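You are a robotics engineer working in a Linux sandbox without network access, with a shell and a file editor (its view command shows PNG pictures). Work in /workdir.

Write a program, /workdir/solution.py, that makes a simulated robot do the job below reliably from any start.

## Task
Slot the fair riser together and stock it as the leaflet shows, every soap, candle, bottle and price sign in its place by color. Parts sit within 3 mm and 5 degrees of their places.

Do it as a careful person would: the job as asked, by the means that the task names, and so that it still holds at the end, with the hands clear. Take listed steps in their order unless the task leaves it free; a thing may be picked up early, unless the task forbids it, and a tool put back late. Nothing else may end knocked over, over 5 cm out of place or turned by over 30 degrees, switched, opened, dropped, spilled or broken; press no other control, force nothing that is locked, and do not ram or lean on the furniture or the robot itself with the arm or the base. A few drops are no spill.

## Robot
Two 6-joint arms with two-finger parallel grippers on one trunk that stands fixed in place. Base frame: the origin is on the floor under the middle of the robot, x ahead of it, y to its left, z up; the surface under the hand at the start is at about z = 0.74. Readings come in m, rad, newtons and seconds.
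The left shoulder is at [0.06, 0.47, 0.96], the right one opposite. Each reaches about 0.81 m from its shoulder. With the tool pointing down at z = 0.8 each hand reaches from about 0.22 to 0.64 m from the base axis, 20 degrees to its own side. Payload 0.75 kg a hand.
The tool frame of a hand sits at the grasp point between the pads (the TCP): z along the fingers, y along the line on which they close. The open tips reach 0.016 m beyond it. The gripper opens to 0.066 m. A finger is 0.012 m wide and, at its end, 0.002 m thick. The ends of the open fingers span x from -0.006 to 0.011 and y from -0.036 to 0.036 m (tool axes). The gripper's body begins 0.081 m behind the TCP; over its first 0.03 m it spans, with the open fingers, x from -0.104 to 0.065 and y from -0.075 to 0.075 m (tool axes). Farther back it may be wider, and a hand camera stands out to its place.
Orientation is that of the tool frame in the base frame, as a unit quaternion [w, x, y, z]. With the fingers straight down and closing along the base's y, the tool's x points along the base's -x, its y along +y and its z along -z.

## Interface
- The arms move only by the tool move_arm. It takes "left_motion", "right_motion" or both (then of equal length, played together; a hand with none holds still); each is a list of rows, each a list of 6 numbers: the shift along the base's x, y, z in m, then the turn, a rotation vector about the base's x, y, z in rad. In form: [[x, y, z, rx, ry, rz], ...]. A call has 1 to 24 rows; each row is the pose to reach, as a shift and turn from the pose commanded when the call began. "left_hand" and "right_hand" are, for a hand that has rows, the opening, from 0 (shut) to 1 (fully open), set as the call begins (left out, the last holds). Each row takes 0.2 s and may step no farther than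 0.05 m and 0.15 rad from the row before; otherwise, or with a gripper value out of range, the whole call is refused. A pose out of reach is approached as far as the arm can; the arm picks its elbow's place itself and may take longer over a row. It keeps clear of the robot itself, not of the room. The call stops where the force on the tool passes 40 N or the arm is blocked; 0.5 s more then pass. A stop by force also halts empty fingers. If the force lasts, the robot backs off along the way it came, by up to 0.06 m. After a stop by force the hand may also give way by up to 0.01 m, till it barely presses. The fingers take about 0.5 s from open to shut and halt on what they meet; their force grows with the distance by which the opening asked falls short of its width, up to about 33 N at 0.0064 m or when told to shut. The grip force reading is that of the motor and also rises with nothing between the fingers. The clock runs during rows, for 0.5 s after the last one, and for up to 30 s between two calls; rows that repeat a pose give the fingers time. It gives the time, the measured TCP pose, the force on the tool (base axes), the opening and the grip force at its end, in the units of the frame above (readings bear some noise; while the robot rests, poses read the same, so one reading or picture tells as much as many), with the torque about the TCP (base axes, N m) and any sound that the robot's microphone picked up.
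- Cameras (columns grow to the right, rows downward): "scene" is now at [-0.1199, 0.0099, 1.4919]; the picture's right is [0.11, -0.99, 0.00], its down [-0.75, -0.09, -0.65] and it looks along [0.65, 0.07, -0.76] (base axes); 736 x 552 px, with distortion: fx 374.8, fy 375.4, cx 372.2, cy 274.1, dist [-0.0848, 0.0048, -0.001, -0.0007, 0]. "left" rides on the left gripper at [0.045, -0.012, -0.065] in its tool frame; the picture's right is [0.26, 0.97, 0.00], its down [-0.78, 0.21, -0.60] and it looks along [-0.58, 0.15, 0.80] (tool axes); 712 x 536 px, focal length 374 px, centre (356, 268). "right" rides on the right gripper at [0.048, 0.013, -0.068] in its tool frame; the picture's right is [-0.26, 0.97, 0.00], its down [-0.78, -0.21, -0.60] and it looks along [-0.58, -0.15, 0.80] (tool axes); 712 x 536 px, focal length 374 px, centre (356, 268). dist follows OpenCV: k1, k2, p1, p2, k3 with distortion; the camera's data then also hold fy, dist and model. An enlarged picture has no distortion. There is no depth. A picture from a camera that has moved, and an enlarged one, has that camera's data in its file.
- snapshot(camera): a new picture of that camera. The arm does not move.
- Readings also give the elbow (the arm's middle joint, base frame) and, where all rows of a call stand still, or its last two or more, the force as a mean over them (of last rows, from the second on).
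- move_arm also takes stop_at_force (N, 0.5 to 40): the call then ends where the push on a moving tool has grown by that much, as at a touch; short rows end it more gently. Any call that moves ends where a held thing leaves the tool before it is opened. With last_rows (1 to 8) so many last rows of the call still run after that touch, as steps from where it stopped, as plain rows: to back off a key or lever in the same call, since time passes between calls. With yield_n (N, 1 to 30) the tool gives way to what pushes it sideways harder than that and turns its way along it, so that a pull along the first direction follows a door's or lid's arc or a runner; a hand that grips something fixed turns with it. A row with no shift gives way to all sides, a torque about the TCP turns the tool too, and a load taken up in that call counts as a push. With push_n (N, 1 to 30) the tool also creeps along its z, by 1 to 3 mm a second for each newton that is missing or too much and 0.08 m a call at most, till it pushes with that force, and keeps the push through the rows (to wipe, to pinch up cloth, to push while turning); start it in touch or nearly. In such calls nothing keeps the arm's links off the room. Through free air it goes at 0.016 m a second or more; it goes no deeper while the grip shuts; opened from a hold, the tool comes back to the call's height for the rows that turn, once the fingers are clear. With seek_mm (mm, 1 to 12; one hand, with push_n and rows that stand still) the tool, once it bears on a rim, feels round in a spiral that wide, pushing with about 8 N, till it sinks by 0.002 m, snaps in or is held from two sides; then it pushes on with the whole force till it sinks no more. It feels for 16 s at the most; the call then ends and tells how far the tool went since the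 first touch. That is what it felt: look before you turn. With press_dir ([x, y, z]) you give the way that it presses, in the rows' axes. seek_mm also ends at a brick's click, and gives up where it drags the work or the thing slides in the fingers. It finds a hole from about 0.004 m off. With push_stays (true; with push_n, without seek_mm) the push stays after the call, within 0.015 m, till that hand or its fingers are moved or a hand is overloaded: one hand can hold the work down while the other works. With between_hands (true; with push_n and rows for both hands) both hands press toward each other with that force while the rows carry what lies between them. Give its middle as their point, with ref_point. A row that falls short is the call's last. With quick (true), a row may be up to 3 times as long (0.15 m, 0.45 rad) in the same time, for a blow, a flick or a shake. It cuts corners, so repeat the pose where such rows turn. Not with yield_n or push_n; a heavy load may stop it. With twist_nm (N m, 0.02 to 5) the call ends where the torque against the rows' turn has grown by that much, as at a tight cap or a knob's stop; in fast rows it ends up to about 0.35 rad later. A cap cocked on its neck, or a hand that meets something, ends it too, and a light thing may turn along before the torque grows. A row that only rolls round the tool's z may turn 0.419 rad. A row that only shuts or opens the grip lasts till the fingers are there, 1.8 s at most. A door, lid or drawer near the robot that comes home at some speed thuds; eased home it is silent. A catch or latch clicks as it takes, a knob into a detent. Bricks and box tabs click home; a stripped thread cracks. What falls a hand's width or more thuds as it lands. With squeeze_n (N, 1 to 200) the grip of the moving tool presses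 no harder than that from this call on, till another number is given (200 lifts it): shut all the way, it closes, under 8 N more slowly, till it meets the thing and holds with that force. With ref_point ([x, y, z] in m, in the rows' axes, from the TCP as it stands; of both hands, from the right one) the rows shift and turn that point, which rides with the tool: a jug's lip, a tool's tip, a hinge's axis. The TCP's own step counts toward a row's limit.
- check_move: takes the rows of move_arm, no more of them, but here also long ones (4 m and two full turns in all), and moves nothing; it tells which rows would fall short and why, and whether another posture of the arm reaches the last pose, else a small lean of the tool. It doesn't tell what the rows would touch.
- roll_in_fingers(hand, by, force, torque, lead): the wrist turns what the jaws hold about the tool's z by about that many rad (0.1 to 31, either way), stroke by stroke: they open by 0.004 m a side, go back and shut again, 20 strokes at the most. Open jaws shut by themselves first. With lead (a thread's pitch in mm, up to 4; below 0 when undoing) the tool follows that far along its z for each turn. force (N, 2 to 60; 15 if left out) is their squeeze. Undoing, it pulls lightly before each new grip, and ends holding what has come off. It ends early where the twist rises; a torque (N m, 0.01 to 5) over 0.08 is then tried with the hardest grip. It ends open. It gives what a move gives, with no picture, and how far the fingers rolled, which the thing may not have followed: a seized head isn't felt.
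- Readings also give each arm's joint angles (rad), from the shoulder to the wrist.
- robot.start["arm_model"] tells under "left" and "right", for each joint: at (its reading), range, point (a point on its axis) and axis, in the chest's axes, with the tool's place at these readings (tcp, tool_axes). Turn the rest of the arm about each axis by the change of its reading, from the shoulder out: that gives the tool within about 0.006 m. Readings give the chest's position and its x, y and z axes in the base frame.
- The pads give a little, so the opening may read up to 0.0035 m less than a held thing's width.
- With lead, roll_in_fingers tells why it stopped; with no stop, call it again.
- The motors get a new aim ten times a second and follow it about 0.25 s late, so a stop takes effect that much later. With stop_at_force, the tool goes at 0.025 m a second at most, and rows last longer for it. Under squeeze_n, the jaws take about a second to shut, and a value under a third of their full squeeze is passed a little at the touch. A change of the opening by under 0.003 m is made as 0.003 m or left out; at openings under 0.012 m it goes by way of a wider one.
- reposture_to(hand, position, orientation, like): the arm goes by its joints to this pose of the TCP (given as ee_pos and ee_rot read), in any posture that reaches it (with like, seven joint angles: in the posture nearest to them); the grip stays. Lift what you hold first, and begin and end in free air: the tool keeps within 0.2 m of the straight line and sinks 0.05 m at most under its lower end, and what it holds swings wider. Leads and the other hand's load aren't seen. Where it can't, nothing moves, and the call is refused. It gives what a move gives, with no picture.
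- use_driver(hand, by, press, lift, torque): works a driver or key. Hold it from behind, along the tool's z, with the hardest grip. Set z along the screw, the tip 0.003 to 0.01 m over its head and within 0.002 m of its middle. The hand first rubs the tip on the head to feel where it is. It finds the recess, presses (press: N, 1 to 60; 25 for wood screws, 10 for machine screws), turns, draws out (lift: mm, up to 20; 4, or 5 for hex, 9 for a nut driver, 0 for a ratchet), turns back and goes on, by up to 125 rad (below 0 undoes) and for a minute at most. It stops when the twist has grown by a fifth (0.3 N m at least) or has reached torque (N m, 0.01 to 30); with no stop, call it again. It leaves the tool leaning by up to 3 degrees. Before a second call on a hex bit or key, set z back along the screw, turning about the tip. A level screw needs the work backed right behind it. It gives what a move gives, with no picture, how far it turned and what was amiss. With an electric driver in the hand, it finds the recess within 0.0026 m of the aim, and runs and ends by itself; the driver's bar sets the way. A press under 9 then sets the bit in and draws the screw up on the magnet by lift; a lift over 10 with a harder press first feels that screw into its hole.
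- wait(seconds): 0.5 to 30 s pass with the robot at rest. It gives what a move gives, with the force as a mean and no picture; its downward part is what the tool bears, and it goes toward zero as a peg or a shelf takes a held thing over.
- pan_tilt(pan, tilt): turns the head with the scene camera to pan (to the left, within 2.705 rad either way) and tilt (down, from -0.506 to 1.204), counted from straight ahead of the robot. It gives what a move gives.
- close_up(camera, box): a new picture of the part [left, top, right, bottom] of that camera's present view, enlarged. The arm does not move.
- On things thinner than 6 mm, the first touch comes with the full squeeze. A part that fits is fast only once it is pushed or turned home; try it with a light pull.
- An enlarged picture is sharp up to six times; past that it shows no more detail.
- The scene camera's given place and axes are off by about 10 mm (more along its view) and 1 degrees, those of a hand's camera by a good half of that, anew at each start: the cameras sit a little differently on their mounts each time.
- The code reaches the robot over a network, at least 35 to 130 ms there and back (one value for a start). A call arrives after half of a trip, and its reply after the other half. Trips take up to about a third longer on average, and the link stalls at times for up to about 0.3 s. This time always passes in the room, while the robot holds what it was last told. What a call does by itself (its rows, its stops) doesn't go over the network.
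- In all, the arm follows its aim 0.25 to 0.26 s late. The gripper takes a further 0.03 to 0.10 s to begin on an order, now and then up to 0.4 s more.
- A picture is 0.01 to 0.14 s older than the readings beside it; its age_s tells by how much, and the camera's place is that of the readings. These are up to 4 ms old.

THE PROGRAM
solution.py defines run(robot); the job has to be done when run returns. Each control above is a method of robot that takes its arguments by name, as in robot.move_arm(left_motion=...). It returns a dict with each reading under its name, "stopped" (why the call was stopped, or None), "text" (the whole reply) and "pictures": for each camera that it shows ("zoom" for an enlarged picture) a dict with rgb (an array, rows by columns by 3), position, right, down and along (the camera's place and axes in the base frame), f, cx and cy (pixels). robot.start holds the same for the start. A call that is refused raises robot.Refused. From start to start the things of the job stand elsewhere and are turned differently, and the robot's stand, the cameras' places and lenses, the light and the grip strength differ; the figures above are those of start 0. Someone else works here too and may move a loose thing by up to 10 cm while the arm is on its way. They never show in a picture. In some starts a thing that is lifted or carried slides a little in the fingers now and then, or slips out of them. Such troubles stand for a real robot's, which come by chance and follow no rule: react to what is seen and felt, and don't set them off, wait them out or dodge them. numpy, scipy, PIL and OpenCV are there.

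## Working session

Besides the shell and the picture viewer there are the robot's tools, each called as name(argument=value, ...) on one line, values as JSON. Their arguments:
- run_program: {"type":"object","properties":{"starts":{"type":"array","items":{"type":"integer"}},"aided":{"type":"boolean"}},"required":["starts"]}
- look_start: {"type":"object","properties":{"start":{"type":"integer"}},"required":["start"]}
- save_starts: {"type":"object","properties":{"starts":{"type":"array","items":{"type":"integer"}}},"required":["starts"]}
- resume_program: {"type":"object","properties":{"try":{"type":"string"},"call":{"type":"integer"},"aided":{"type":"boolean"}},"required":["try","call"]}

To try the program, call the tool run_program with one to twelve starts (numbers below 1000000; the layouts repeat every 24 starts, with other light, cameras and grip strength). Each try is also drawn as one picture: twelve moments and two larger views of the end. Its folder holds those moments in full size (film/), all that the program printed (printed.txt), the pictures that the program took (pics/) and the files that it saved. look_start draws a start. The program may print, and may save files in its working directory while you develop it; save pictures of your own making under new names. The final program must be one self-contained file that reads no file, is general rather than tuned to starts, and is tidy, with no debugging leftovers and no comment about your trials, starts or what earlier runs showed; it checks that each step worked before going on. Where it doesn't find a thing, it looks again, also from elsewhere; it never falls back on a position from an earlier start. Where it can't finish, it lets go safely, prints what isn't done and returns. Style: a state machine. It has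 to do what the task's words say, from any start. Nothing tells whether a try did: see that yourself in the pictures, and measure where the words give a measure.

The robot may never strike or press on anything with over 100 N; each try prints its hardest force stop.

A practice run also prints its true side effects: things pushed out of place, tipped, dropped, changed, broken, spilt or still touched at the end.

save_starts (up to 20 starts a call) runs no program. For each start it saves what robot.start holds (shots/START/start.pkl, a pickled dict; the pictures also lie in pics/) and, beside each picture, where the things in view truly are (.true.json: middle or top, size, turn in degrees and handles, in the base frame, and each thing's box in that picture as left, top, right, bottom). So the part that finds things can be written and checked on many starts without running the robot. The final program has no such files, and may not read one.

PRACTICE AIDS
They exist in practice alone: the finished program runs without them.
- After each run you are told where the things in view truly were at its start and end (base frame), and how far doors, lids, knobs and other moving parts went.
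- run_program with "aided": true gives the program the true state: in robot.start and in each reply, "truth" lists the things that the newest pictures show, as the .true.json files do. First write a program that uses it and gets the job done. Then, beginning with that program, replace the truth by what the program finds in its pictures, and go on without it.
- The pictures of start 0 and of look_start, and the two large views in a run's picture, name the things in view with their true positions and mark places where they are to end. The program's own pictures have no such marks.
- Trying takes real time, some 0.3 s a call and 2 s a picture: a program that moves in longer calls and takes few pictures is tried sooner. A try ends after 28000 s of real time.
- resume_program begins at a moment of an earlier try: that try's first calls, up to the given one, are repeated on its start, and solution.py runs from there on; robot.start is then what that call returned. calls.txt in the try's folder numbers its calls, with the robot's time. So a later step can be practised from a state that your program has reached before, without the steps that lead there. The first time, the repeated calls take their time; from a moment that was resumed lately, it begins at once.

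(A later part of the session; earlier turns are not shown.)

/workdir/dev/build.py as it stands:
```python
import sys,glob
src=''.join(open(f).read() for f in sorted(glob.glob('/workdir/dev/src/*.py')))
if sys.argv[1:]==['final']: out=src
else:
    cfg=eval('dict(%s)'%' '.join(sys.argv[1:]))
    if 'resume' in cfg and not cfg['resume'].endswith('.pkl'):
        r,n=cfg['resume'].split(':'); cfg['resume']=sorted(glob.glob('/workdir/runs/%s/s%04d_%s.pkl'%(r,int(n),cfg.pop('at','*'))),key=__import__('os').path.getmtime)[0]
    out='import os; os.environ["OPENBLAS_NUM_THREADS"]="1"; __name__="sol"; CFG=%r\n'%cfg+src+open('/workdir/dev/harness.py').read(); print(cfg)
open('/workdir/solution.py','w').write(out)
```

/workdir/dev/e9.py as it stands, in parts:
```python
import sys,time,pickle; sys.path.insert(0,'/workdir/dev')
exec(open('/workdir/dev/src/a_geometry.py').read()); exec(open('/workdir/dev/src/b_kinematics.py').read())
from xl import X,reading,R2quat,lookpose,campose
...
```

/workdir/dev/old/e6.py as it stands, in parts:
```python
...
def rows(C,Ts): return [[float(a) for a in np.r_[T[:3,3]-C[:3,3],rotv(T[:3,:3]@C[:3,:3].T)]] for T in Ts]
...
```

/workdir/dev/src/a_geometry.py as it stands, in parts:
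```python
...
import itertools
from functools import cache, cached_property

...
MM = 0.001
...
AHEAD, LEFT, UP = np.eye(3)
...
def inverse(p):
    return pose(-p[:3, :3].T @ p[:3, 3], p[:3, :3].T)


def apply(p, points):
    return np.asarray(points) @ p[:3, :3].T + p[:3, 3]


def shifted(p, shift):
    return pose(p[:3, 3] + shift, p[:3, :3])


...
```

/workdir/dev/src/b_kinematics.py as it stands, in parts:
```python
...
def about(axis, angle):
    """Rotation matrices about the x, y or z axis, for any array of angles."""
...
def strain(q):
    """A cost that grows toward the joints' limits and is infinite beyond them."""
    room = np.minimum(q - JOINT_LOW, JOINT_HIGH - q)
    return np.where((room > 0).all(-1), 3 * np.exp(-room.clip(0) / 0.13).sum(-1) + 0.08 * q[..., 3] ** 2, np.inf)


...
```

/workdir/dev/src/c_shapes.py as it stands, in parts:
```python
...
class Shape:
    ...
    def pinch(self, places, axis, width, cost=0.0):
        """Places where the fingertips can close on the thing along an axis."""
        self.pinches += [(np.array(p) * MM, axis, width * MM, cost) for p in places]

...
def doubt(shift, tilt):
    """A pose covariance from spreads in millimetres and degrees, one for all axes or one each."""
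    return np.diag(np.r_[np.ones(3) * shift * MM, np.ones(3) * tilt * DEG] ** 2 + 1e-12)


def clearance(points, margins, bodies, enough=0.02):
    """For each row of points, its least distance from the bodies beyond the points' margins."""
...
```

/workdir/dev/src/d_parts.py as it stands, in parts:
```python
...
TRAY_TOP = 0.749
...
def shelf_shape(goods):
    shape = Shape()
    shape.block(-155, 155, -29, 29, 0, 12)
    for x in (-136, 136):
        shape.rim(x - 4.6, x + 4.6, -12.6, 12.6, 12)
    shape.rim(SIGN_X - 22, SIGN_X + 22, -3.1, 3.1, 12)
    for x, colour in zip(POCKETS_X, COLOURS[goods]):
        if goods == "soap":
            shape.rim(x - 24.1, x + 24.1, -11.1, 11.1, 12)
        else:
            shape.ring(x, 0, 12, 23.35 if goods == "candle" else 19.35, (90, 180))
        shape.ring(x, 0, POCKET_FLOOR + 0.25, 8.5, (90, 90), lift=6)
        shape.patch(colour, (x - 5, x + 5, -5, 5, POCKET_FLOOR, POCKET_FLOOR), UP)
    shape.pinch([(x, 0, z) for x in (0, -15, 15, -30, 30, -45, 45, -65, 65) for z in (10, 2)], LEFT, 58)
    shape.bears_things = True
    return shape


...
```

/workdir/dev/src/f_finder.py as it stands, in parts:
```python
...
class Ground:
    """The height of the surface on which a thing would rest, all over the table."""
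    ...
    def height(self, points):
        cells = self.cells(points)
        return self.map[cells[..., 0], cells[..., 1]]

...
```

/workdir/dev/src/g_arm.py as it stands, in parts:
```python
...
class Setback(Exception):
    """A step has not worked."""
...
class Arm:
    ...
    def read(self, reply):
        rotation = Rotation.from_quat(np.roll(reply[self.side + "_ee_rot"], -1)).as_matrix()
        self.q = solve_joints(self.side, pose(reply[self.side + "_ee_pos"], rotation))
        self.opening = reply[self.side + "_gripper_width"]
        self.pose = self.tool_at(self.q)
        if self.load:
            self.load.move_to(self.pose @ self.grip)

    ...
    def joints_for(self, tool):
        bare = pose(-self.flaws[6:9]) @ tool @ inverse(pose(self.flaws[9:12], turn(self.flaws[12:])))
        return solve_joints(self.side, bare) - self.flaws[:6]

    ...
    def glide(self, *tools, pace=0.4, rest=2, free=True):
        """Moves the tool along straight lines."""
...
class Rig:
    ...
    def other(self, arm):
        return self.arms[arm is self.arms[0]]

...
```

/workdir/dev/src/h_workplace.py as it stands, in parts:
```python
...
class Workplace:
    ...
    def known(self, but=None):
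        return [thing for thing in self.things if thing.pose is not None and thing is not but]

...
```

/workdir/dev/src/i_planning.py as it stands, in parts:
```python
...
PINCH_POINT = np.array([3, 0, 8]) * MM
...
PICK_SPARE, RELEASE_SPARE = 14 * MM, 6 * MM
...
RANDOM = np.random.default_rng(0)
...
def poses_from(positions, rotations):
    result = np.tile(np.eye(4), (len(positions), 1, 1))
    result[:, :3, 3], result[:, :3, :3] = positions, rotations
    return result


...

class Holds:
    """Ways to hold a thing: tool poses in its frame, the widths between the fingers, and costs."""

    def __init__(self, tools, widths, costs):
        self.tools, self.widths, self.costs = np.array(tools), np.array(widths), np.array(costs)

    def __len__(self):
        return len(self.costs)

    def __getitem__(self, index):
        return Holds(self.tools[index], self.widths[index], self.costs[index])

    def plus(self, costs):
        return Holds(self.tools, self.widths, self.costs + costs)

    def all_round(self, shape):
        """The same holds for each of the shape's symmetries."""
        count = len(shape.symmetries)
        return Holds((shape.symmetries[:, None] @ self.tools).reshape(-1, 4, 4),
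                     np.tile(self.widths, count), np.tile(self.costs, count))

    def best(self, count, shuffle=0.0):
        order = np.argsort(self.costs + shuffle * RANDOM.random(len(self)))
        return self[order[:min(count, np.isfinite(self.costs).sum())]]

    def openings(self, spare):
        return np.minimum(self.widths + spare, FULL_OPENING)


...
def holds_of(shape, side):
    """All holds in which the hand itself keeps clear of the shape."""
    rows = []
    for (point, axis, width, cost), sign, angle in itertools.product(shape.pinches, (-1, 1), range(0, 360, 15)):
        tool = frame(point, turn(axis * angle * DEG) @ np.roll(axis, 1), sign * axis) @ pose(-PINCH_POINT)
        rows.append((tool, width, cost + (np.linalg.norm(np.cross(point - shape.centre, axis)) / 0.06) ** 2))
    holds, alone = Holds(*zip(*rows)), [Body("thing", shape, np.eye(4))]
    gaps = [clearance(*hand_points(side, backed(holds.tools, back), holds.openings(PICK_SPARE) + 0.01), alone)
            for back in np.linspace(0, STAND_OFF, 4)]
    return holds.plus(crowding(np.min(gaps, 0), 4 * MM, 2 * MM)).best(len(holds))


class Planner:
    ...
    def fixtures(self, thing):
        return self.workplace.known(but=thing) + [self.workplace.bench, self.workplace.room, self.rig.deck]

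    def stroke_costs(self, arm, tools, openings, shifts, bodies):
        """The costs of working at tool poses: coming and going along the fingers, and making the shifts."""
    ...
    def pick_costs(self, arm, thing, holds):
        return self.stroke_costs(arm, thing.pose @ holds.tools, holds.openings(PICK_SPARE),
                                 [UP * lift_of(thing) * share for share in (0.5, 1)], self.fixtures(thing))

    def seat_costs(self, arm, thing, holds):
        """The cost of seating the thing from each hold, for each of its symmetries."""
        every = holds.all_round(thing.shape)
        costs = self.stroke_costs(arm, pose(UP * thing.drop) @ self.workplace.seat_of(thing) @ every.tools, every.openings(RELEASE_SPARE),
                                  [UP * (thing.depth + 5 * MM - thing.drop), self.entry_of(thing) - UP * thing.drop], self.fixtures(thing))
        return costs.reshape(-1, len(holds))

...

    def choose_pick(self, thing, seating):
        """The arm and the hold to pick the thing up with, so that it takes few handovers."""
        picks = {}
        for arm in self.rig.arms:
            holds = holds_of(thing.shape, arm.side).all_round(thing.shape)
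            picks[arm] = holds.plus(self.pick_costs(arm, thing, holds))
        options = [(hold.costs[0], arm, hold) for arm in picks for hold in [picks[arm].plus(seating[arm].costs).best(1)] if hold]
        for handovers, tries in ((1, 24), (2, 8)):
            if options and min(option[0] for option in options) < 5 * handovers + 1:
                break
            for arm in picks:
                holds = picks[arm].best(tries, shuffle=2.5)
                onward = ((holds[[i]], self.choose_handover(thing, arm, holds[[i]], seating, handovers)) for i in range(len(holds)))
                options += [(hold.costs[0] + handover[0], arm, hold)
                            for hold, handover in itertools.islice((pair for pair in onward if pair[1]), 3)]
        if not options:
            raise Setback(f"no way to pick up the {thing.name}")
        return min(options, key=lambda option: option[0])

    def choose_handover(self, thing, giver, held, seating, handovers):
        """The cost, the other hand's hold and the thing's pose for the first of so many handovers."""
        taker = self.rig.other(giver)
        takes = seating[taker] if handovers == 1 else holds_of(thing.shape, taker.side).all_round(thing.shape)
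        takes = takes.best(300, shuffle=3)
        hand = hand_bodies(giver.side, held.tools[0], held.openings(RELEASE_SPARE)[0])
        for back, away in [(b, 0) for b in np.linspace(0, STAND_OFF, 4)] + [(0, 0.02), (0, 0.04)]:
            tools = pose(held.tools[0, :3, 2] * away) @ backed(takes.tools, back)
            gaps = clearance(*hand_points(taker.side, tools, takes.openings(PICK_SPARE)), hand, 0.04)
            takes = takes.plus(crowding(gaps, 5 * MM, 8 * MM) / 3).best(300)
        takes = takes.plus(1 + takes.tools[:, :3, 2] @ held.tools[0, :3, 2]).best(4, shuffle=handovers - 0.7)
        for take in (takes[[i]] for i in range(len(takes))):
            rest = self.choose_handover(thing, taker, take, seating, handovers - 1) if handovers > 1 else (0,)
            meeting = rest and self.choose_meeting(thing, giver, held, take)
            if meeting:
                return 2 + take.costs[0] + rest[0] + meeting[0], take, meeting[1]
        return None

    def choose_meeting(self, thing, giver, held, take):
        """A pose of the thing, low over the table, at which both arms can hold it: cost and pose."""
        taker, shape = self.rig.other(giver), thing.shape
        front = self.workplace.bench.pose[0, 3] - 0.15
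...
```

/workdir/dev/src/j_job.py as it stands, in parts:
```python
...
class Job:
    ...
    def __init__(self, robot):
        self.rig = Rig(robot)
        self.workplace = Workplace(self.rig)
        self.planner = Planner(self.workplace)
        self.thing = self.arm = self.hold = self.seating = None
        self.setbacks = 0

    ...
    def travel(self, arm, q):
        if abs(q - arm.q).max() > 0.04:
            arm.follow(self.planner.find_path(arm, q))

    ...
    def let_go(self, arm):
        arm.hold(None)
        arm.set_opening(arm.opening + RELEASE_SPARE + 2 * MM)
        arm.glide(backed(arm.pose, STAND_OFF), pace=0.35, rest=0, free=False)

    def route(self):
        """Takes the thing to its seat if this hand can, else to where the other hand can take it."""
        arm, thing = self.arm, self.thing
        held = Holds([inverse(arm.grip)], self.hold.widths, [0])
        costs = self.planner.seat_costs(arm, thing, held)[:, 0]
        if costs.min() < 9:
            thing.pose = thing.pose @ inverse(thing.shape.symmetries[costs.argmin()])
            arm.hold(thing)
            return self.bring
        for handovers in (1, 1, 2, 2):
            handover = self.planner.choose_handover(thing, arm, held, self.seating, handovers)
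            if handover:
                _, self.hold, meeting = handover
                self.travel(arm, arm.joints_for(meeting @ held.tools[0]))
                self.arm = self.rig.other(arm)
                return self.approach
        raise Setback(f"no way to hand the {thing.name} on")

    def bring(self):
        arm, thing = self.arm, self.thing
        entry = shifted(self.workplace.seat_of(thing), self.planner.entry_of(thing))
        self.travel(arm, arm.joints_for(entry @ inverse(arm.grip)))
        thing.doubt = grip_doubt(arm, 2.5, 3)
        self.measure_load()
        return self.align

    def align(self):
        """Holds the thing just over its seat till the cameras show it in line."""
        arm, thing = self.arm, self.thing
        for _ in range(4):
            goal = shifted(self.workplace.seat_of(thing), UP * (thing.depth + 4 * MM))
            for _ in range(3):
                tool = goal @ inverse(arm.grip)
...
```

```bash
cd /workdir/dev; python - <<'E'
s=open('src/i_planning.py').read()
s=s.replace('''        rows.append((tool, width, cost + (np.linalg.norm(np.cross(point - shape.centre, axis)) / 0.06) ** 2))
''','''        rows.append((tool, width, cost + lever_cost(shape, tool)))
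''')
s=s.replace('''class Holds:
''','''def lever_cost(shape, tool):
    """A cost for the thing's weight turning it between the pads."""
    lever = np.linalg.norm(np.cross(apply(tool, PINCH_POINT) - shape.centre, tool[:3, 1]))
    return lever / 0.1 + (lever / 0.07) ** 3


class Holds:
''')
i=s.index('    def choose_pick'); j=s.index('    def choose_handover')
s=s[:i]+'''    def choose_pick(self, thing, seating):
        """The arm and the hold to pick the thing up with, so that it needs the least passing on."""
        picks, options = {}, []
        for arm in self.rig.arms:
            holds = holds_of(thing.shape, arm.side).all_round(thing.shape)
            picks[arm] = holds.plus(self.pick_costs(arm, thing, holds))
            direct = picks[arm].plus(seating[arm].costs).best(1)
            options += [(direct.costs[0], arm, direct)] if direct else []
        for least, tries, transfer in self.transfers(thing):
            if any(option[0] < least for option in options):
                break
            for arm in picks:
                onward = ((hold, transfer(thing, arm, hold, seating)) for hold in picks[arm].best(tries, shuffle=2))
                options += [(hold.costs[0] + found[0], arm, hold)
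                            for hold, found in itertools.islice((pair for pair in onward if pair[1]), 2)]
        if not options:
            raise Setback(f"no way to pick up the {thing.name}")
        return min(options, key=lambda option: option[0])

    def transfers(self, thing):
        """The ways to change the hold on a thing, best first: their least cost, and how many holds to try."""
        ways = [(6, 24, self.choose_handover), (12, 8, partial(self.choose_handover, handovers=2))]
        return [(6, 6, self.choose_set_down)] * thing.shape.stands_alone + ways

    def choose_set_down(self, thing, arm, held, seating):
        """The cost, no hold, and a free place at which to set the thing down so that a hand can seat it."""
        shape, bench, bodies = thing.shape, self.workplace.bench, self.fixtures(thing)
        centres = apply(bench.pose, RANDOM.uniform((-0.19, -0.42, 0), (0.12, 0.42, 0), (6000, 3)))
        turns = about(2, RANDOM.uniform(0, 2 * np.pi, len(centres)))
        poses = poses_from(centres, turns) @ shape.symmetries[np.argmax(shape.symmetries[:, 2, 2] * held.tools[0, 2, 2] < 0)]
        boxes = shape.box @ poses[:, :3, :3].swapaxes(1, 2) + poses[:, None, :3, 3]
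        poses[:, 2, 3] += TRAY_TOP - boxes[..., 2].min(1)
        level = (abs(Ground(bench, self.workplace.known(but=thing)).height(boxes) - TRAY_TOP) < MM).all(1)
        poses = poses[level & (strain(arm.joints_for(poses @ held.tools)) < 2)][:600]
        points = shape.probes @ poses[:, :3, :3].swapaxes(1, 2) + poses[:, None, :3, 3]
        points[..., 2] = points[..., 2].clip(TRAY_TOP + 19 * MM)
        poses = poses[clearance(points, 0, bodies) > 18 * MM][:150]
        costs = self.stroke_costs(arm, poses @ held.tools, held.openings(PICK_SPARE).repeat(len(poses)), [UP * 0.03], bodies)
        poses, costs = poses[costs < 4], costs[costs < 4]
        onward = np.full(len(poses), np.inf)
        for taker, takes in seating.items():
            takes = takes.best(60, shuffle=1.5)
            tools = poses[:, None] @ takes.tools
            rough = strain(taker.joints_for(tools)) + takes.costs + costs[:, None] + RANDOM.random(tools.shape[:2])
            which, take = np.unravel_index(np.argsort(rough, None)[:500], rough.shape)
            picking = self.stroke_costs(taker, tools[which, take], takes.openings(PICK_SPARE)[take], [UP * 0.03], bodies)
            np.minimum.at(onward, which, picking + takes.costs[take])
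        costs += onward
        return (3 + costs.min(), None, poses[costs.argmin()]) if np.isfinite(costs).any() else None

'''+s[j:]
s=s.replace('def choose_handover(self, thing, giver, held, seating, handovers):','def choose_handover(self, thing, giver, held, seating, handovers=1):')
s=s.replace('''        for take in (takes[[i]] for i in range(len(takes))):''','''        for take in takes:''')
s=s.replace('''    def __getitem__(self, index):''','''    def __iter__(self):
        return (self[[i]] for i in range(len(self)))

    def __getitem__(self, index):''')
open('src/i_planning.py','w').write(s)
s=open('src/a_geometry.py').read().replace('import cache, cached_property','import cache, cached_property, partial'); open('src/a_geometry.py','w').write(s)
s=open('src/d_parts.py').read()
s=s.replace('''for z in (10, 2)], LEFT, 58)
    shape.bears_things = True''','''for z in (10, 2)], LEFT, 58)
    shape.pinch([(x, 0, 10) for x in (-85, 85, -105, 105, -125, 125)], LEFT, 58)
    shape.stands_alone = shape.bears_things = True''')
open('src/d_parts.py','w').write(s)
s=open('src/j_job.py').read()
i=s.index('    def route'); j=s.index('    def bring')
s=s[:i]+'''    def route(self):
        """Takes the thing to its seat if this hold allows it, else to where it can be taken anew."""
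        arm, thing = self.arm, self.thing
        held = Holds([inverse(arm.grip)], self.hold.widths, [0])
        costs = self.planner.seat_costs(arm, thing, held)[:, 0]
        if costs.min() + 2 * lever_cost(thing.shape, held.tools[0]) < 10:
            thing.pose = thing.pose @ inverse(thing.shape.symmetries[costs.argmin()])
            arm.hold(thing)
            return self.bring
        for _, _, transfer in self.planner.transfers(thing):
            found = transfer(thing, arm, held, self.seating) or transfer(thing, arm, held, self.seating)
            if found:
                _, self.hold, self.goal = found
                return self.hand_over if self.hold else self.set_down
        raise Setback(f"no way to pass the {thing.name} on")

    def hand_over(self):
        self.travel(self.arm, self.arm.joints_for(self.goal @ inverse(self.arm.grip)))
        self.arm = self.rig.other(self.arm)
        return self.approach

    def set_down(self):
        arm, thing = self.arm, self.thing
        tool = self.goal @ inverse(arm.grip)
        self.travel(arm, arm.joints_for(shifted(tool, UP * 0.03)))
        arm.glide(shifted(tool, UP * 0.012), pace=0.25)
        arm.glide(shifted(tool, -UP * MM), pace=0.12, free=False)
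        self.let_go(arm)
        thing.pose, thing.doubt = self.goal, doubt((2.5, 2.5, 0.5), (0.4, 0.4, 3))
        return self.plan

'''+s[j:]
s=s.replace("self.thing = self.arm = self.hold = self.seating = None","self.thing = self.arm = self.hold = self.seating = self.goal = None")
open('src/j_job.py','w').write(s)
E
(python p4.py 0 1 2 3 4 5 6 7 8 9 10 11 & python p4.py 12 13 14 15 16 17 18 19 20 21 22 23; wait) | sort -n
```

```text
0 [0.5 0.1] 5s lesi R10 risi R1 sosh L3 cash L4 bosh L15 he R8 ra R6 blbo R4 whbo R4 orbo R2 yeca R4 reca R4 teca R1 piso L1 grso L1 puso L1 blsi R7 yesi R2 pisi R1
1 [0.55 0.15] 6s lesi FAIL(1,inf) risi R4 sosh L3 cash L2 bosh L17 he R8 ra R9 blbo R4 whbo R4 orbo R4 yeca R4 reca R5 teca R4 piso L1 grso L1 puso L1 blsi R9 yesi R6 pisi R2
2 [0.51 0.19] 6s lesi R10 risi R6 sosh L3 cash L2 bosh L11 he R7 ra L5 blbo R4 whbo R4 orbo R4 yeca R4 reca R4 teca R4 piso L1 grso L1 puso L1 blsi L12 yesi R9 pisi R2
3 [0.5 0.2] 6s lesi L8 risi R13 sosh L3 cash L3 bosh L11 he R6 ra L4 blbo R4 whbo R4 orbo R4 yeca R4 reca R4 teca R4 piso L1 grso L1 puso L1 blsi L11 yesi L9 pisi R2
4 [0.5 0.1] 5s lesi R11 risi R1 sosh L3 cash L4 bosh L15 he R8 ra R6 blbo R4 whbo R4 orbo R2 yeca R4 reca R4 teca R1 piso L1 grso L1 puso L1 blsi R7 yesi R2 pisi R1
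5 [0.45 0.15] 6s lesi R9 risi R1 sosh L3 cash L1 bosh L8 he R6 ra L6 blbo R4 whbo R4 orbo R2 yeca R4 reca R3 teca R1 piso L1 grso L1 puso L1 blsi R8 yesi R2 pisi R1
6 [0.44 0.05] 5s lesi R10 risi R1 sosh L3 cash L1 bosh L9 he R7 ra R3 blbo R4 whbo R1 orbo R1 yeca R2 reca R1 teca R1 piso L1 grso L2 puso R1 blsi R3 yesi R1 pisi R1
7 [0.5 0.2] 6s lesi L8 risi R13 sosh L3 cash L1 bosh L8 he R6 ra L4 blbo R4 whbo R4 orbo R4 yeca R4 reca R4 teca R4 piso L1 grso L1 puso L1 blsi R8 yesi L9 pisi R2
8 [0.45 0.1 ] 5s lesi R9 risi R1 sosh L3 cash L3 bosh L8 he R7 ra R4 blbo R4 whbo R4 orbo R1 yeca R4 reca R2 teca R1 piso L1 grso L1 puso L1 blsi R3 yesi R1 pisi R1
9 [0.5  0.25] 6s lesi L5 risi L4 sosh L3 cash L3 bosh L8 he R7 ra L4 blbo R4 whbo L3 orbo R4 yeca R4 reca R5 teca R4 piso L1 grso L1 puso L1 blsi L11 yesi L2 pisi L1
10 [0.45 0.15] 6s lesi R10 risi R1 sosh L3 cash L3 bosh L8 he R6 ra L6 blbo R4 whbo R4 orbo R2 yeca R4 reca R5 teca R2 piso L1 grso L1 puso L1 blsi R8 yesi R2 pisi R1
11 [0.46 0.18] 6s lesi L7 risi R3 sosh L3 cash L3 bosh L8 he R6 ra L4 blbo R4 whbo L5 orbo R5 yeca R4 reca R4 teca R3 piso L1 grso L1 puso L1 blsi L9 yesi R3 pisi R1
12 [0.51 0.2 ] 6s lesi L8 risi R9 sosh L3 cash L1 bosh L11 he R7 ra L5 blbo R4 whbo R4 orbo R4 yeca R4 reca R4 teca R4 piso L1 grso L1 puso L1 blsi R8 yesi R9 pisi R3
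13 [0.51 0.2 ] 6s lesi L8 risi R8 sosh L3 cash L1 bosh L15 he R7 ra L4 blbo R4 whbo R4 orbo R4 yeca R4 reca R4 teca R4 piso L1 grso L2 puso L1 blsi R8 yesi L9 pisi R3
14 [0.44 0.16] 6s lesi R9 risi R2 sosh L3 cash L3 bosh L9 he R6 ra L4 blbo R4 whbo R4 orbo R3 yeca R4 reca R4 teca R2 piso L1 grso L1 puso L1 blsi L9 yesi R2 pisi R1
15 [0.5  0.15] 5s lesi R10 risi R2 sosh L3 cash L3 bosh L9 he R6 ra R7 blbo R4 whbo R4 orbo R5 yeca R4 reca R4 teca R3 piso L1 grso L1 puso L1 blsi R13 yesi R3 pisi R1
16 [0.45 0.16] 5s lesi R10 risi R2 sosh L3 cash L3 bosh L18 he R6 ra L5 blbo R4 whbo R4 orbo R2 yeca R4 reca R4 teca R2 piso L1 grso L1 puso L1 blsi L9 yesi R2 pisi R1
17 [0.45 0.05] 5s lesi R10 risi R1 sosh L3 cash FAIL(0,1) bosh L10 he R6 ra R3 blbo R4 whbo R1 orbo R1 yeca R2 reca R1 teca R1 piso L1 grso L1 puso R1 blsi R3 yesi R1 pisi R1
18 [0.45 0.15] 6s lesi R9 risi R1 sosh L3 cash L3 bosh L9 he R6 ra L6 blbo R4 whbo R4 orbo R2 yeca R4 reca R3 teca R1 piso L1 grso L1 puso L1 blsi L9 yesi R2 pisi R1
19 [0.45 0.15] 6s lesi R9 risi R1 sosh L3 cash L3 bosh L8 he R6 ra L6 blbo R4 whbo R4 orbo R2 yeca R4 reca R5 teca R1 piso L1 grso L1 puso L1 blsi R8 yesi R2 pisi R1
20 [0.5 0.2] 6s lesi L8 risi R13 sosh L3 cash L1 bosh L8 he R6 ra L4 blbo R4 whbo R4 orbo R4 yeca R4 reca R4 teca R4 piso L1 grso L1 puso L1 blsi L11 yesi L9 pisi R2
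21 [0.45 0.1 ] 5s lesi R10 risi R1 sosh L3 cash L3 bosh L8 he R7 ra R4 blbo R4 whbo R4 orbo R1 yeca R4 reca R2 teca R1 piso L1 grso L1 puso L1 blsi R3 yesi R1 pisi R1
22 [0.45 0.15] 6s lesi R11 risi R1 sosh L3 cash L1 bosh L8 he R6 ra L6 blbo R4 whbo R4 orbo R2 yeca R4 reca R5 teca R2 piso L1 grso L1 puso L1 blsi L10 yesi R2 pisi R1
23 [0.45 0.15] 6s lesi R10 risi R1 sosh L3 cash L1 bosh L8 he R6 ra L6 blbo R4 whbo R4 orbo R2 yeca R4 reca R4 teca R1 piso L1 grso L1 puso L1 blsi R8 yesi R2 pisi R1
```

```bash
cd /workdir/dev; wc -l src/*.py harness.py build.py dv.py; cat src/a_geometry.py src/b_kinematics.py src/c_shapes.py
```

```text
    86 src/a_geometry.py
    76 src/b_kinematics.py
   239 src/c_shapes.py
   217 src/d_parts.py
   225 src/e_vision.py
   203 src/f_finder.py
   214 src/g_arm.py
   156 src/h_workplace.py
   278 src/i_planning.py
   222 src/j_job.py
    81 harness.py
     9 build.py
    44 dv.py
  2050 total
"""Slots the fair riser together and stocks it as the leaflet shows."""
import itertools
from functools import cache, cached_property, partial

import cv2
import numpy as np
from scipy.sparse.csgraph import shortest_path
from scipy.spatial import ConvexHull
from scipy.spatial.transform import Rotation

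MM = 0.001
DEG = np.pi / 180
AHEAD, LEFT, UP = np.eye(3)


# ---------------------------------------------------------------- poses

def unit(v):
    v = np.asarray(v, float)
    return v / np.linalg.norm(v)


def turn(vector):
    return cv2.Rodrigues(np.asarray(vector, float).reshape(3, 1))[0]


def turn_vector(rotation):
    return Rotation.from_matrix(rotation).as_rotvec()


def nearest_rotation(matrix):
    u, _, vt = np.linalg.svd(matrix)
    return u @ vt


def pose(position=(0, 0, 0), rotation=None):
    result = np.eye(4)
    result[:3, 3] = position
    if rotation is not None:
        result[:3, :3] = rotation
    return result


def place(x=0, y=0, z=0, yaw=0):
    """A pose from millimetres and degrees."""
    return pose(np.array([x, y, z]) * MM, turn(UP * yaw * DEG))


def frame(position, z_axis, y_axis):
    z = unit(z_axis)
    y = unit(y_axis - z * (z @ y_axis))
    return pose(position, np.array([np.cross(y, z), y, z]).T)


def inverse(p):
    return pose(-p[:3, :3].T @ p[:3, 3], p[:3, :3].T)


def apply(p, points):
    return np.asarray(points) @ p[:3, :3].T + p[:3, 3]


def shifted(p, shift):
    return pose(p[:3, 3] + shift, p[:3, :3])


def twist(change, pivot):
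    """The motion that shifts `pivot` by change[:3] and turns about it by change[3:]."""
    rotation = turn(change[3:])
    return pose(pivot + change[:3] - rotation @ pivot, rotation)


def difference(a, b):
    """The shift and turn that lead from pose a to pose b."""
    return np.r_[b[:3, 3] - a[:3, 3], turn_vector(b[:3, :3] @ a[:3, :3].T)]


def between(a, b, share):
    return twist(difference(a, b) * share, a[:3, 3]) @ a


def align(a, b):
    """The least rotation that takes direction a to direction b."""
    axis = np.cross(a, b)
    sine = np.linalg.norm(axis)
    return turn(axis / max(sine, 1e-9) * np.arctan2(sine, a @ b))


# ---------------------------------------------------------------- arm kinematics

MIRROR = {"left": -1.0, "right": 1.0}
SHOULDER = {"left": np.array([0.06, 0.47, 0.96]), "right": np.array([0.06, -0.47, 0.96])}
UPPER_ARM, ELBOW_SET, FOREARM, HAND = np.hypot(0.3, 0.06), np.arctan2(0.06, 0.3), 0.3, 0.1997
JOINT_LOW = np.array([-0.9, -1.2, 0.45, -2.3, 0.16, -2.98])
JOINT_HIGH = np.array([1.9, 1.17, 2.9, 2.3, 2.12, 2.98])


def about(axis, angle):
    """Rotation matrices about the x, y or z axis, for any array of angles."""
    angle = np.asarray(angle, float)
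    i, j = (axis + 1) % 3, (axis + 2) % 3
    result = np.zeros(angle.shape + (3, 3))
    result[..., axis, axis] = 1
    result[..., i, i] = result[..., j, j] = np.cos(angle)
    result[..., j, i] = np.sin(angle)
    result[..., i, j] = -np.sin(angle)
    return result


def chain(side, q):
    """Tool pose, joint places and joint axes for joint angles of shape (..., 6)."""
    s = MIRROR[side]
    waist = about(2, s * q[..., 0])
    fore = waist @ about(1, q[..., 1] + q[..., 2] - np.pi / 2)
    roll = fore @ about(0, s * q[..., 3])
    pitch = roll @ about(1, q[..., 4])
    elbow = SHOULDER[side] + UPPER_ARM * (waist @ about(1, q[..., 1] + ELBOW_SET))[..., 2]
    wrist = elbow + FOREARM * fore[..., 0]
    tool = np.zeros(q.shape[:-1] + (4, 4))
    tool[..., :3, :3] = pitch @ about(0, s * q[..., 5]) @ about(1, np.pi / 2)
    tool[..., :3, 3] = wrist + HAND * pitch[..., 0]
    tool[..., 3, 3] = 1
    shoulder = SHOULDER[side] + 0 * elbow
    places = np.stack([shoulder, shoulder, elbow, wrist, wrist, wrist], -2)
    axes = np.stack([s * waist[..., 2], waist[..., 1], waist[..., 1],
                     s * fore[..., 0], roll[..., 1], s * pitch[..., 0]], -2)
    return tool, places, axes


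def forward(side, q):
    return chain(side, q)[0]


def solve_joints(side, tool):
    """Joint angles for tool poses of shape (..., 4, 4); beyond reach the elbow is straight."""
    s = MIRROR[side]
    d = tool[..., :3, 3] - HAND * tool[..., :3, 2] - SHOULDER[side]
    heading = np.arctan2(d[..., 1], d[..., 0])
    bend = np.arccos(np.clip(((d * d).sum(-1) - UPPER_ARM ** 2 - FOREARM ** 2)
                             / (2 * UPPER_ARM * FOREARM), -1, 1))
    lean = (np.arctan2(np.hypot(d[..., 0], d[..., 1]), d[..., 2])
            - np.arctan2(FOREARM * np.sin(bend), UPPER_ARM + FOREARM * np.cos(bend)))
    fore = about(2, heading) @ about(1, lean + bend - np.pi / 2)
    m = fore.swapaxes(-1, -2) @ tool[..., :3, :3] @ about(1, -np.pi / 2)
    return np.stack([s * heading, lean - ELBOW_SET, bend + ELBOW_SET, s * np.arctan2(m[..., 1, 0], -m[..., 2, 0]),
                     np.arccos(np.clip(m[..., 0, 0], -1, 1)), s * np.arctan2(m[..., 0, 1], m[..., 0, 2])], -1)


def strain(q):
    """A cost that grows toward the joints' limits and is infinite beyond them."""
    room = np.minimum(q - JOINT_LOW, JOINT_HIGH - q)
    return np.where((room > 0).all(-1), 3 * np.exp(-room.clip(0) / 0.13).sum(-1) + 0.08 * q[..., 3] ** 2, np.inf)


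def joint_drag(side, q):
    """How far the soft joints sag under gravity, and half the play that friction gives them."""
    tool, places, axes = chain(side, q)
    ends = np.array([places[3]] * 3 + [tool[:3, 3]] * 3)
    lever = (np.cross(ends - places, -UP) * axes).sum(1)
    sag = lever * [0, 0.042, 0.03, 0.04, 0.012, 0]
    play = np.array([0.0032, 0, 0.0095, 0.003, 0.0055, 0.003]) + abs(lever) * [0, 0.032, 0, 0.02, 0.01, 0]
    return sag, play


# ---------------------------------------------------------------- shapes

SHARP, OUTLINE, INNER = range(3)


def corners(x0, x1, y0, y1, z0, z1):
    return np.array(list(itertools.product((x0, x1), (y0, y1), (z0, z1))), float)


class Solid:
    """A convex body, given by its corners in millimetres."""

    def __init__(self, points):
        self.corners = np.asarray(points, float) * MM
        self.hull = ConvexHull(self.corners)
        self.planes = np.unique(self.hull.equations.round(7), axis=0)
        self.low, self.high = self.corners.min(0), self.corners.max(0)

    def distance(self, points):
        return (self.planes[:, :3] @ points.T + self.planes[:, 3:]).max(0)

    def crossed(self, eye, rays):
        """Which of the segments from `eye` to `eye + rays` pass through the body."""
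        speed = self.planes[:, :3] @ rays.T
        when = -(self.planes[:, :3] @ eye + self.planes[:, 3])[:, None] / np.where(speed == 0, 1e-12, speed)
        return np.where(speed < 0, when, 0).max(0) < np.where(speed >= 0, when, 1).min(0)

    def grid(self, spacing):
        """Points all over the faces, about `spacing` apart."""
        points = []
        for triangle in self.corners[self.hull.simplices]:
            n = int(2 * np.ptp(triangle, axis=0).max() / spacing) + 1
            i, j = np.triu_indices(n + 1)
            points.append(np.c_[i, j - i, n - j] / n @ triangle)
        points = np.vstack(points)
        points = points[np.argsort(-np.linalg.norm(points - self.corners.mean(0), axis=1), kind="stable")]
        size = self.high - self.low
        return points[np.unique(np.rint((points - self.low) / size * np.ceil(size / spacing)), axis=0, return_index=True)[1]]

    def sprinkle(self, count):
        """Random points on the faces, with their normals."""
        random, triangles = np.random.default_rng(count), self.corners[self.hull.simplices]
        areas = np.linalg.norm(np.cross(*(triangles[:, 1:] - triangles[:, :1]).swapaxes(0, 1)), axis=1)
        chosen = random.choice(len(areas), count, p=areas / areas.sum())
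        return np.einsum("ni,nij->nj", random.dirichlet((1, 1, 1), count), triangles[chosen]), self.hull.equations[chosen, :3]


class Shape:
    """What is known of a kind of thing: its edges, paint, solids and grips. Built in millimetres."""

    EDGE_STEP = 1.2

    def __init__(self):
        self.solids = []
        self.edges = np.zeros((0, 5, 3))
        self.edge_kind = np.zeros(0, int)
        self.edge_trust = np.zeros(0)
        self.skin = {}
        self.symmetries = np.eye(4)[None]
        self.pinches = []
        self.lettering = None
        self.stands_alone = self.bears_things = False

    def add_edge(self, points, tangents, n1, n2, kind, trust=1.0, lift=0):
        """Edge samples: place, tangent, the two faces' normals and a probe just off the body."""
        probe = points + 1.2 * (n1 + n2) + lift * UP
        rows = np.stack(np.broadcast_arrays(points * MM, tangents, n1, n2, probe * MM), 1)
        self.edges = np.concatenate([self.edges, rows])
        self.edge_kind = np.r_[self.edge_kind, [kind] * len(rows)]
        self.edge_trust = np.r_[self.edge_trust, [trust] * len(rows)]

    def line(self, a, b, n1, n2, chamfer=0):
        a, b = np.array(a, float), np.array(b, float)
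        length = np.linalg.norm(b - a)
        count = max(1, int((length - 2 * chamfer - 1) / self.EDGE_STEP))
        along = (b - a) / length
        points = (a + b) / 2 + np.outer((np.arange(count) - (count - 1) / 2) * self.EDGE_STEP, along)
        trust = min(1, np.sqrt(30 / length))
        if not chamfer:
            return self.add_edge(points, along, n1, n2, SHARP, trust)
        bevel = unit(n1 + n2)
        self.add_edge(points - chamfer * n2, along, n1, bevel, OUTLINE, trust)
        self.add_edge(points - chamfer * n1, along, bevel, n2, OUTLINE, trust)
        self.add_edge(points - chamfer / 2 * (n1 + n2), along, n1, n2, INNER, trust / 4)

    def ring(self, x, y, z, radius, slopes, kind=SHARP, lift=0):
        """A level circle; slopes are the faces' normals, in degrees above the outward direction."""
        angle = np.linspace(0, 2 * np.pi, int(2 * np.pi * radius / self.EDGE_STEP), endpoint=False)
        out = np.c_[np.cos(angle), np.sin(angle), 0 * angle]
        n1, n2 = (out * np.cos(s * DEG) + UP * np.sin(s * DEG) for s in slopes)
        self.add_edge([x, y, z] + radius * out, np.cross(UP, out), n1, n2, kind, lift=lift)

    def rim(self, x0, x1, y0, y1, z, hollow=True):
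        """The rim of an oblong hole, or the outline of a flat patch."""
        ends = np.array([(x0, y0, z), (x1, y0, z), (x1, y1, z), (x0, y1, z)], float)
        for a, b in zip(ends, np.roll(ends, -1, 0)):
            self.line(a, b, UP, np.cross(UP, unit(b - a)) if hollow else UP)

    def solid(self, *bounds):
        self.solids.append(Solid(corners(*bounds)))

    def block(self, *bounds, chamfer=0):
        self.solid(*bounds)
        ends, axes = np.reshape(bounds, (3, 2)), np.eye(3)
        for i, j, k in ((0, 1, 2), (1, 2, 0), (2, 0, 1)):
            for s, t in itertools.product((0, 1), repeat=2):
                base = axes[j] * ends[j, s] + axes[k] * ends[k, t]
                self.line(base + axes[i] * ends[i, 0], base + axes[i] * ends[i, 1],
                          axes[j] * (2 * s - 1), axes[k] * (2 * t - 1), chamfer)

    def plate(self, thickness, top, bottom, chamfer=0.6):
        """An upright plate in the xz plane; top and bottom are steps: x, z, x, z, ..., x."""
        def steps(profile):
            return [np.array([profile[i + 2 * k], 0, profile[i + 1]], float)
                    for i in range(0, len(profile) - 1, 2) for k in (0, 1)]
        outline = steps(top) + steps(bottom)[::-1]
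        half = LEFT * thickness / 2
        for a, b, c in zip(outline, outline[1:] + outline[:1], outline[2:] + outline[:2]):
            out, out_next = np.cross(unit(b - a), LEFT), np.cross(unit(c - b), LEFT)
            for sign in (-1, 1):
                self.line(a + sign * half, b + sign * half, sign * LEFT, out, chamfer)
            if out_next @ (b - a) > 0:
                self.line(b - half, b + half, out, out_next, chamfer)
        breaks = sorted(set(top[::2] + bottom[::2]))
        for x0, x1 in zip(breaks, breaks[1:]):
            z0, z1 = (p[1::2][np.searchsorted(p[::2], (x0 + x1) / 2) - 1] for p in (bottom, top))
            self.solid(x0, x1, -thickness / 2, thickness / 2, z0, z1)

    def lathe(self, profile):
        """A round body from (radius, z, whether a line shows there), listed from the foot up."""
        slopes = [np.arctan2(r0 - r1, z1 - z0) for (r0, z0, _), (r1, z1, _) in zip(profile, profile[1:])]
        for i, ((r0, z0, _), (r1, z1, lined)) in enumerate(zip(profile, profile[1:])):
            if i + 1 < len(slopes):
                self.ring(0, 0, z1, r1, np.array(slopes[i:i + 2]) / DEG, SHARP if lined else OUTLINE)
            if z1 - z0 > 2:
                share = np.linspace(0, 1, int((z1 - z0) / self.EDGE_STEP) + 2)[1:-1, None]
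                for angle in np.arange(0, 360, 7.5) * DEG:
                    a, b = (about(2, angle) @ [r, 0, z] for r, z in ((r0, z0), (r1, z1)))
                    n1, n2 = (about(2, angle + d * DEG) @ [np.cos(slopes[i]), 0, np.sin(slopes[i])]
                              for d in (-3.75, 3.75))
                    self.add_edge(a + share * (b - a), unit(b - a), n1, n2, OUTLINE)
        self.symmetries = np.array([place(yaw=yaw) for yaw in range(0, 360, 15)])

    def drum(self, *levels):
        """A round solid from (radius, z) pairs."""
        angles = (np.arange(12) + 0.5) * np.pi / 6
        self.solids.append(Solid([(r * np.cos(a), r * np.sin(a), z) for a in angles for r, z in levels]))

    def patch(self, paint, bounds, normal):
        """Paints a small flat area."""
        low, high = np.reshape(bounds, (3, 2)).T
        points = (low + np.random.default_rng(0).random((12, 3)) * (high - low)) * MM
        self.add_skin(paint, points, np.tile(normal, (12, 1)))

    def coat(self, paint, where=lambda x, y, z: x == x):
        """Paints the solids, or the part of them that `where` picks."""
        for solid in self.solids:
            points, normals = solid.sprinkle(int(300 * solid.hull.area / sum(s.hull.area for s in self.solids)))
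            points = points + 0.15 * (solid.corners.mean(0) - points) * (1 - abs(normals))
            picked = where(*(points / MM).T)
            self.add_skin(paint, points[picked], normals[picked])

    def add_skin(self, paint, points, normals):
        self.skin[paint] = np.concatenate([self.skin.get(paint, np.zeros((0, 2, 3))),
                                           np.stack([points, normals], 1)])

    def pinch(self, places, axis, width, cost=0.0):
        """Places where the fingertips can close on the thing along an axis."""
        self.pinches += [(np.array(p) * MM, axis, width * MM, cost) for p in places]

    @cached_property
    def corners(self):
        return np.vstack([solid.corners for solid in self.solids])

    @cached_property
    def box(self):
        return corners(*np.c_[self.corners.min(0), self.corners.max(0)].ravel())

    @cached_property
    def centre(self):
        return np.average([s.corners.mean(0) for s in self.solids], 0, [s.hull.volume for s in self.solids])

    @cached_property
    def radius(self):
        return np.linalg.norm(self.corners - self.centre, axis=1).max()

    @cached_property
    def probes(self):
        """Points on the surface, for checking its distance from other things."""
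        return np.vstack([solid.grid(20 * MM) for solid in self.solids])


class Body:
    """A shape at a pose; `doubt` is the covariance of that pose about the shape's centre."""

    def __init__(self, name, shape, body_pose=None):
        self.name, self.shape, self.pose = name, shape, body_pose
        self.doubt = doubt(1, 0.5)

    @property
    def centre(self):
        return apply(self.pose, self.shape.centre)

    @property
    def box(self):
        return apply(self.pose, self.shape.box)

    def move_to(self, new_pose):
        both = np.kron(np.eye(2), new_pose[:3, :3] @ self.pose[:3, :3].T)
        self.pose, self.doubt = new_pose, both @ self.doubt @ both.T


def doubt(shift, tilt):
    """A pose covariance from spreads in millimetres and degrees, one for all axes or one each."""
    return np.diag(np.r_[np.ones(3) * shift * MM, np.ones(3) * tilt * DEG] ** 2 + 1e-12)


def clearance(points, margins, bodies, enough=0.02):
    """For each row of points, its least distance from the bodies beyond the points' margins."""
    flat = np.ascontiguousarray(points.reshape(-1, 3).T)
    margins = np.broadcast_to(margins, points.shape[:-1]).ravel()
    gaps, reach = np.full(len(margins), enough), margins + enough
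    lows, highs = flat - reach, flat + reach
    lowest, highest = lows.min(1, initial=9), highs.max(1, initial=-9)
    for body in bodies:
        box = body.box
        if (box.max(0) < lowest).any() or (box.min(0) > highest).any():
            continue
        near = np.nonzero(((lows < box.max(0)[:, None]) & (highs > box.min(0)[:, None])).all(0))[0]
        local = apply(inverse(body.pose), flat[:, near].T).T
        low, high = local - reach[near], local + reach[near]
        for solid in body.shape.solids if len(near) else ():
            close = ((low < solid.high[:, None]) & (high > solid.low[:, None])).all(0)
            if close.any():
                index = near[close]
                gaps[index] = np.minimum(gaps[index], solid.distance(local[:, close].T) - margins[index])
    return gaps.reshape(points.shape[:-1]).min(-1)
```

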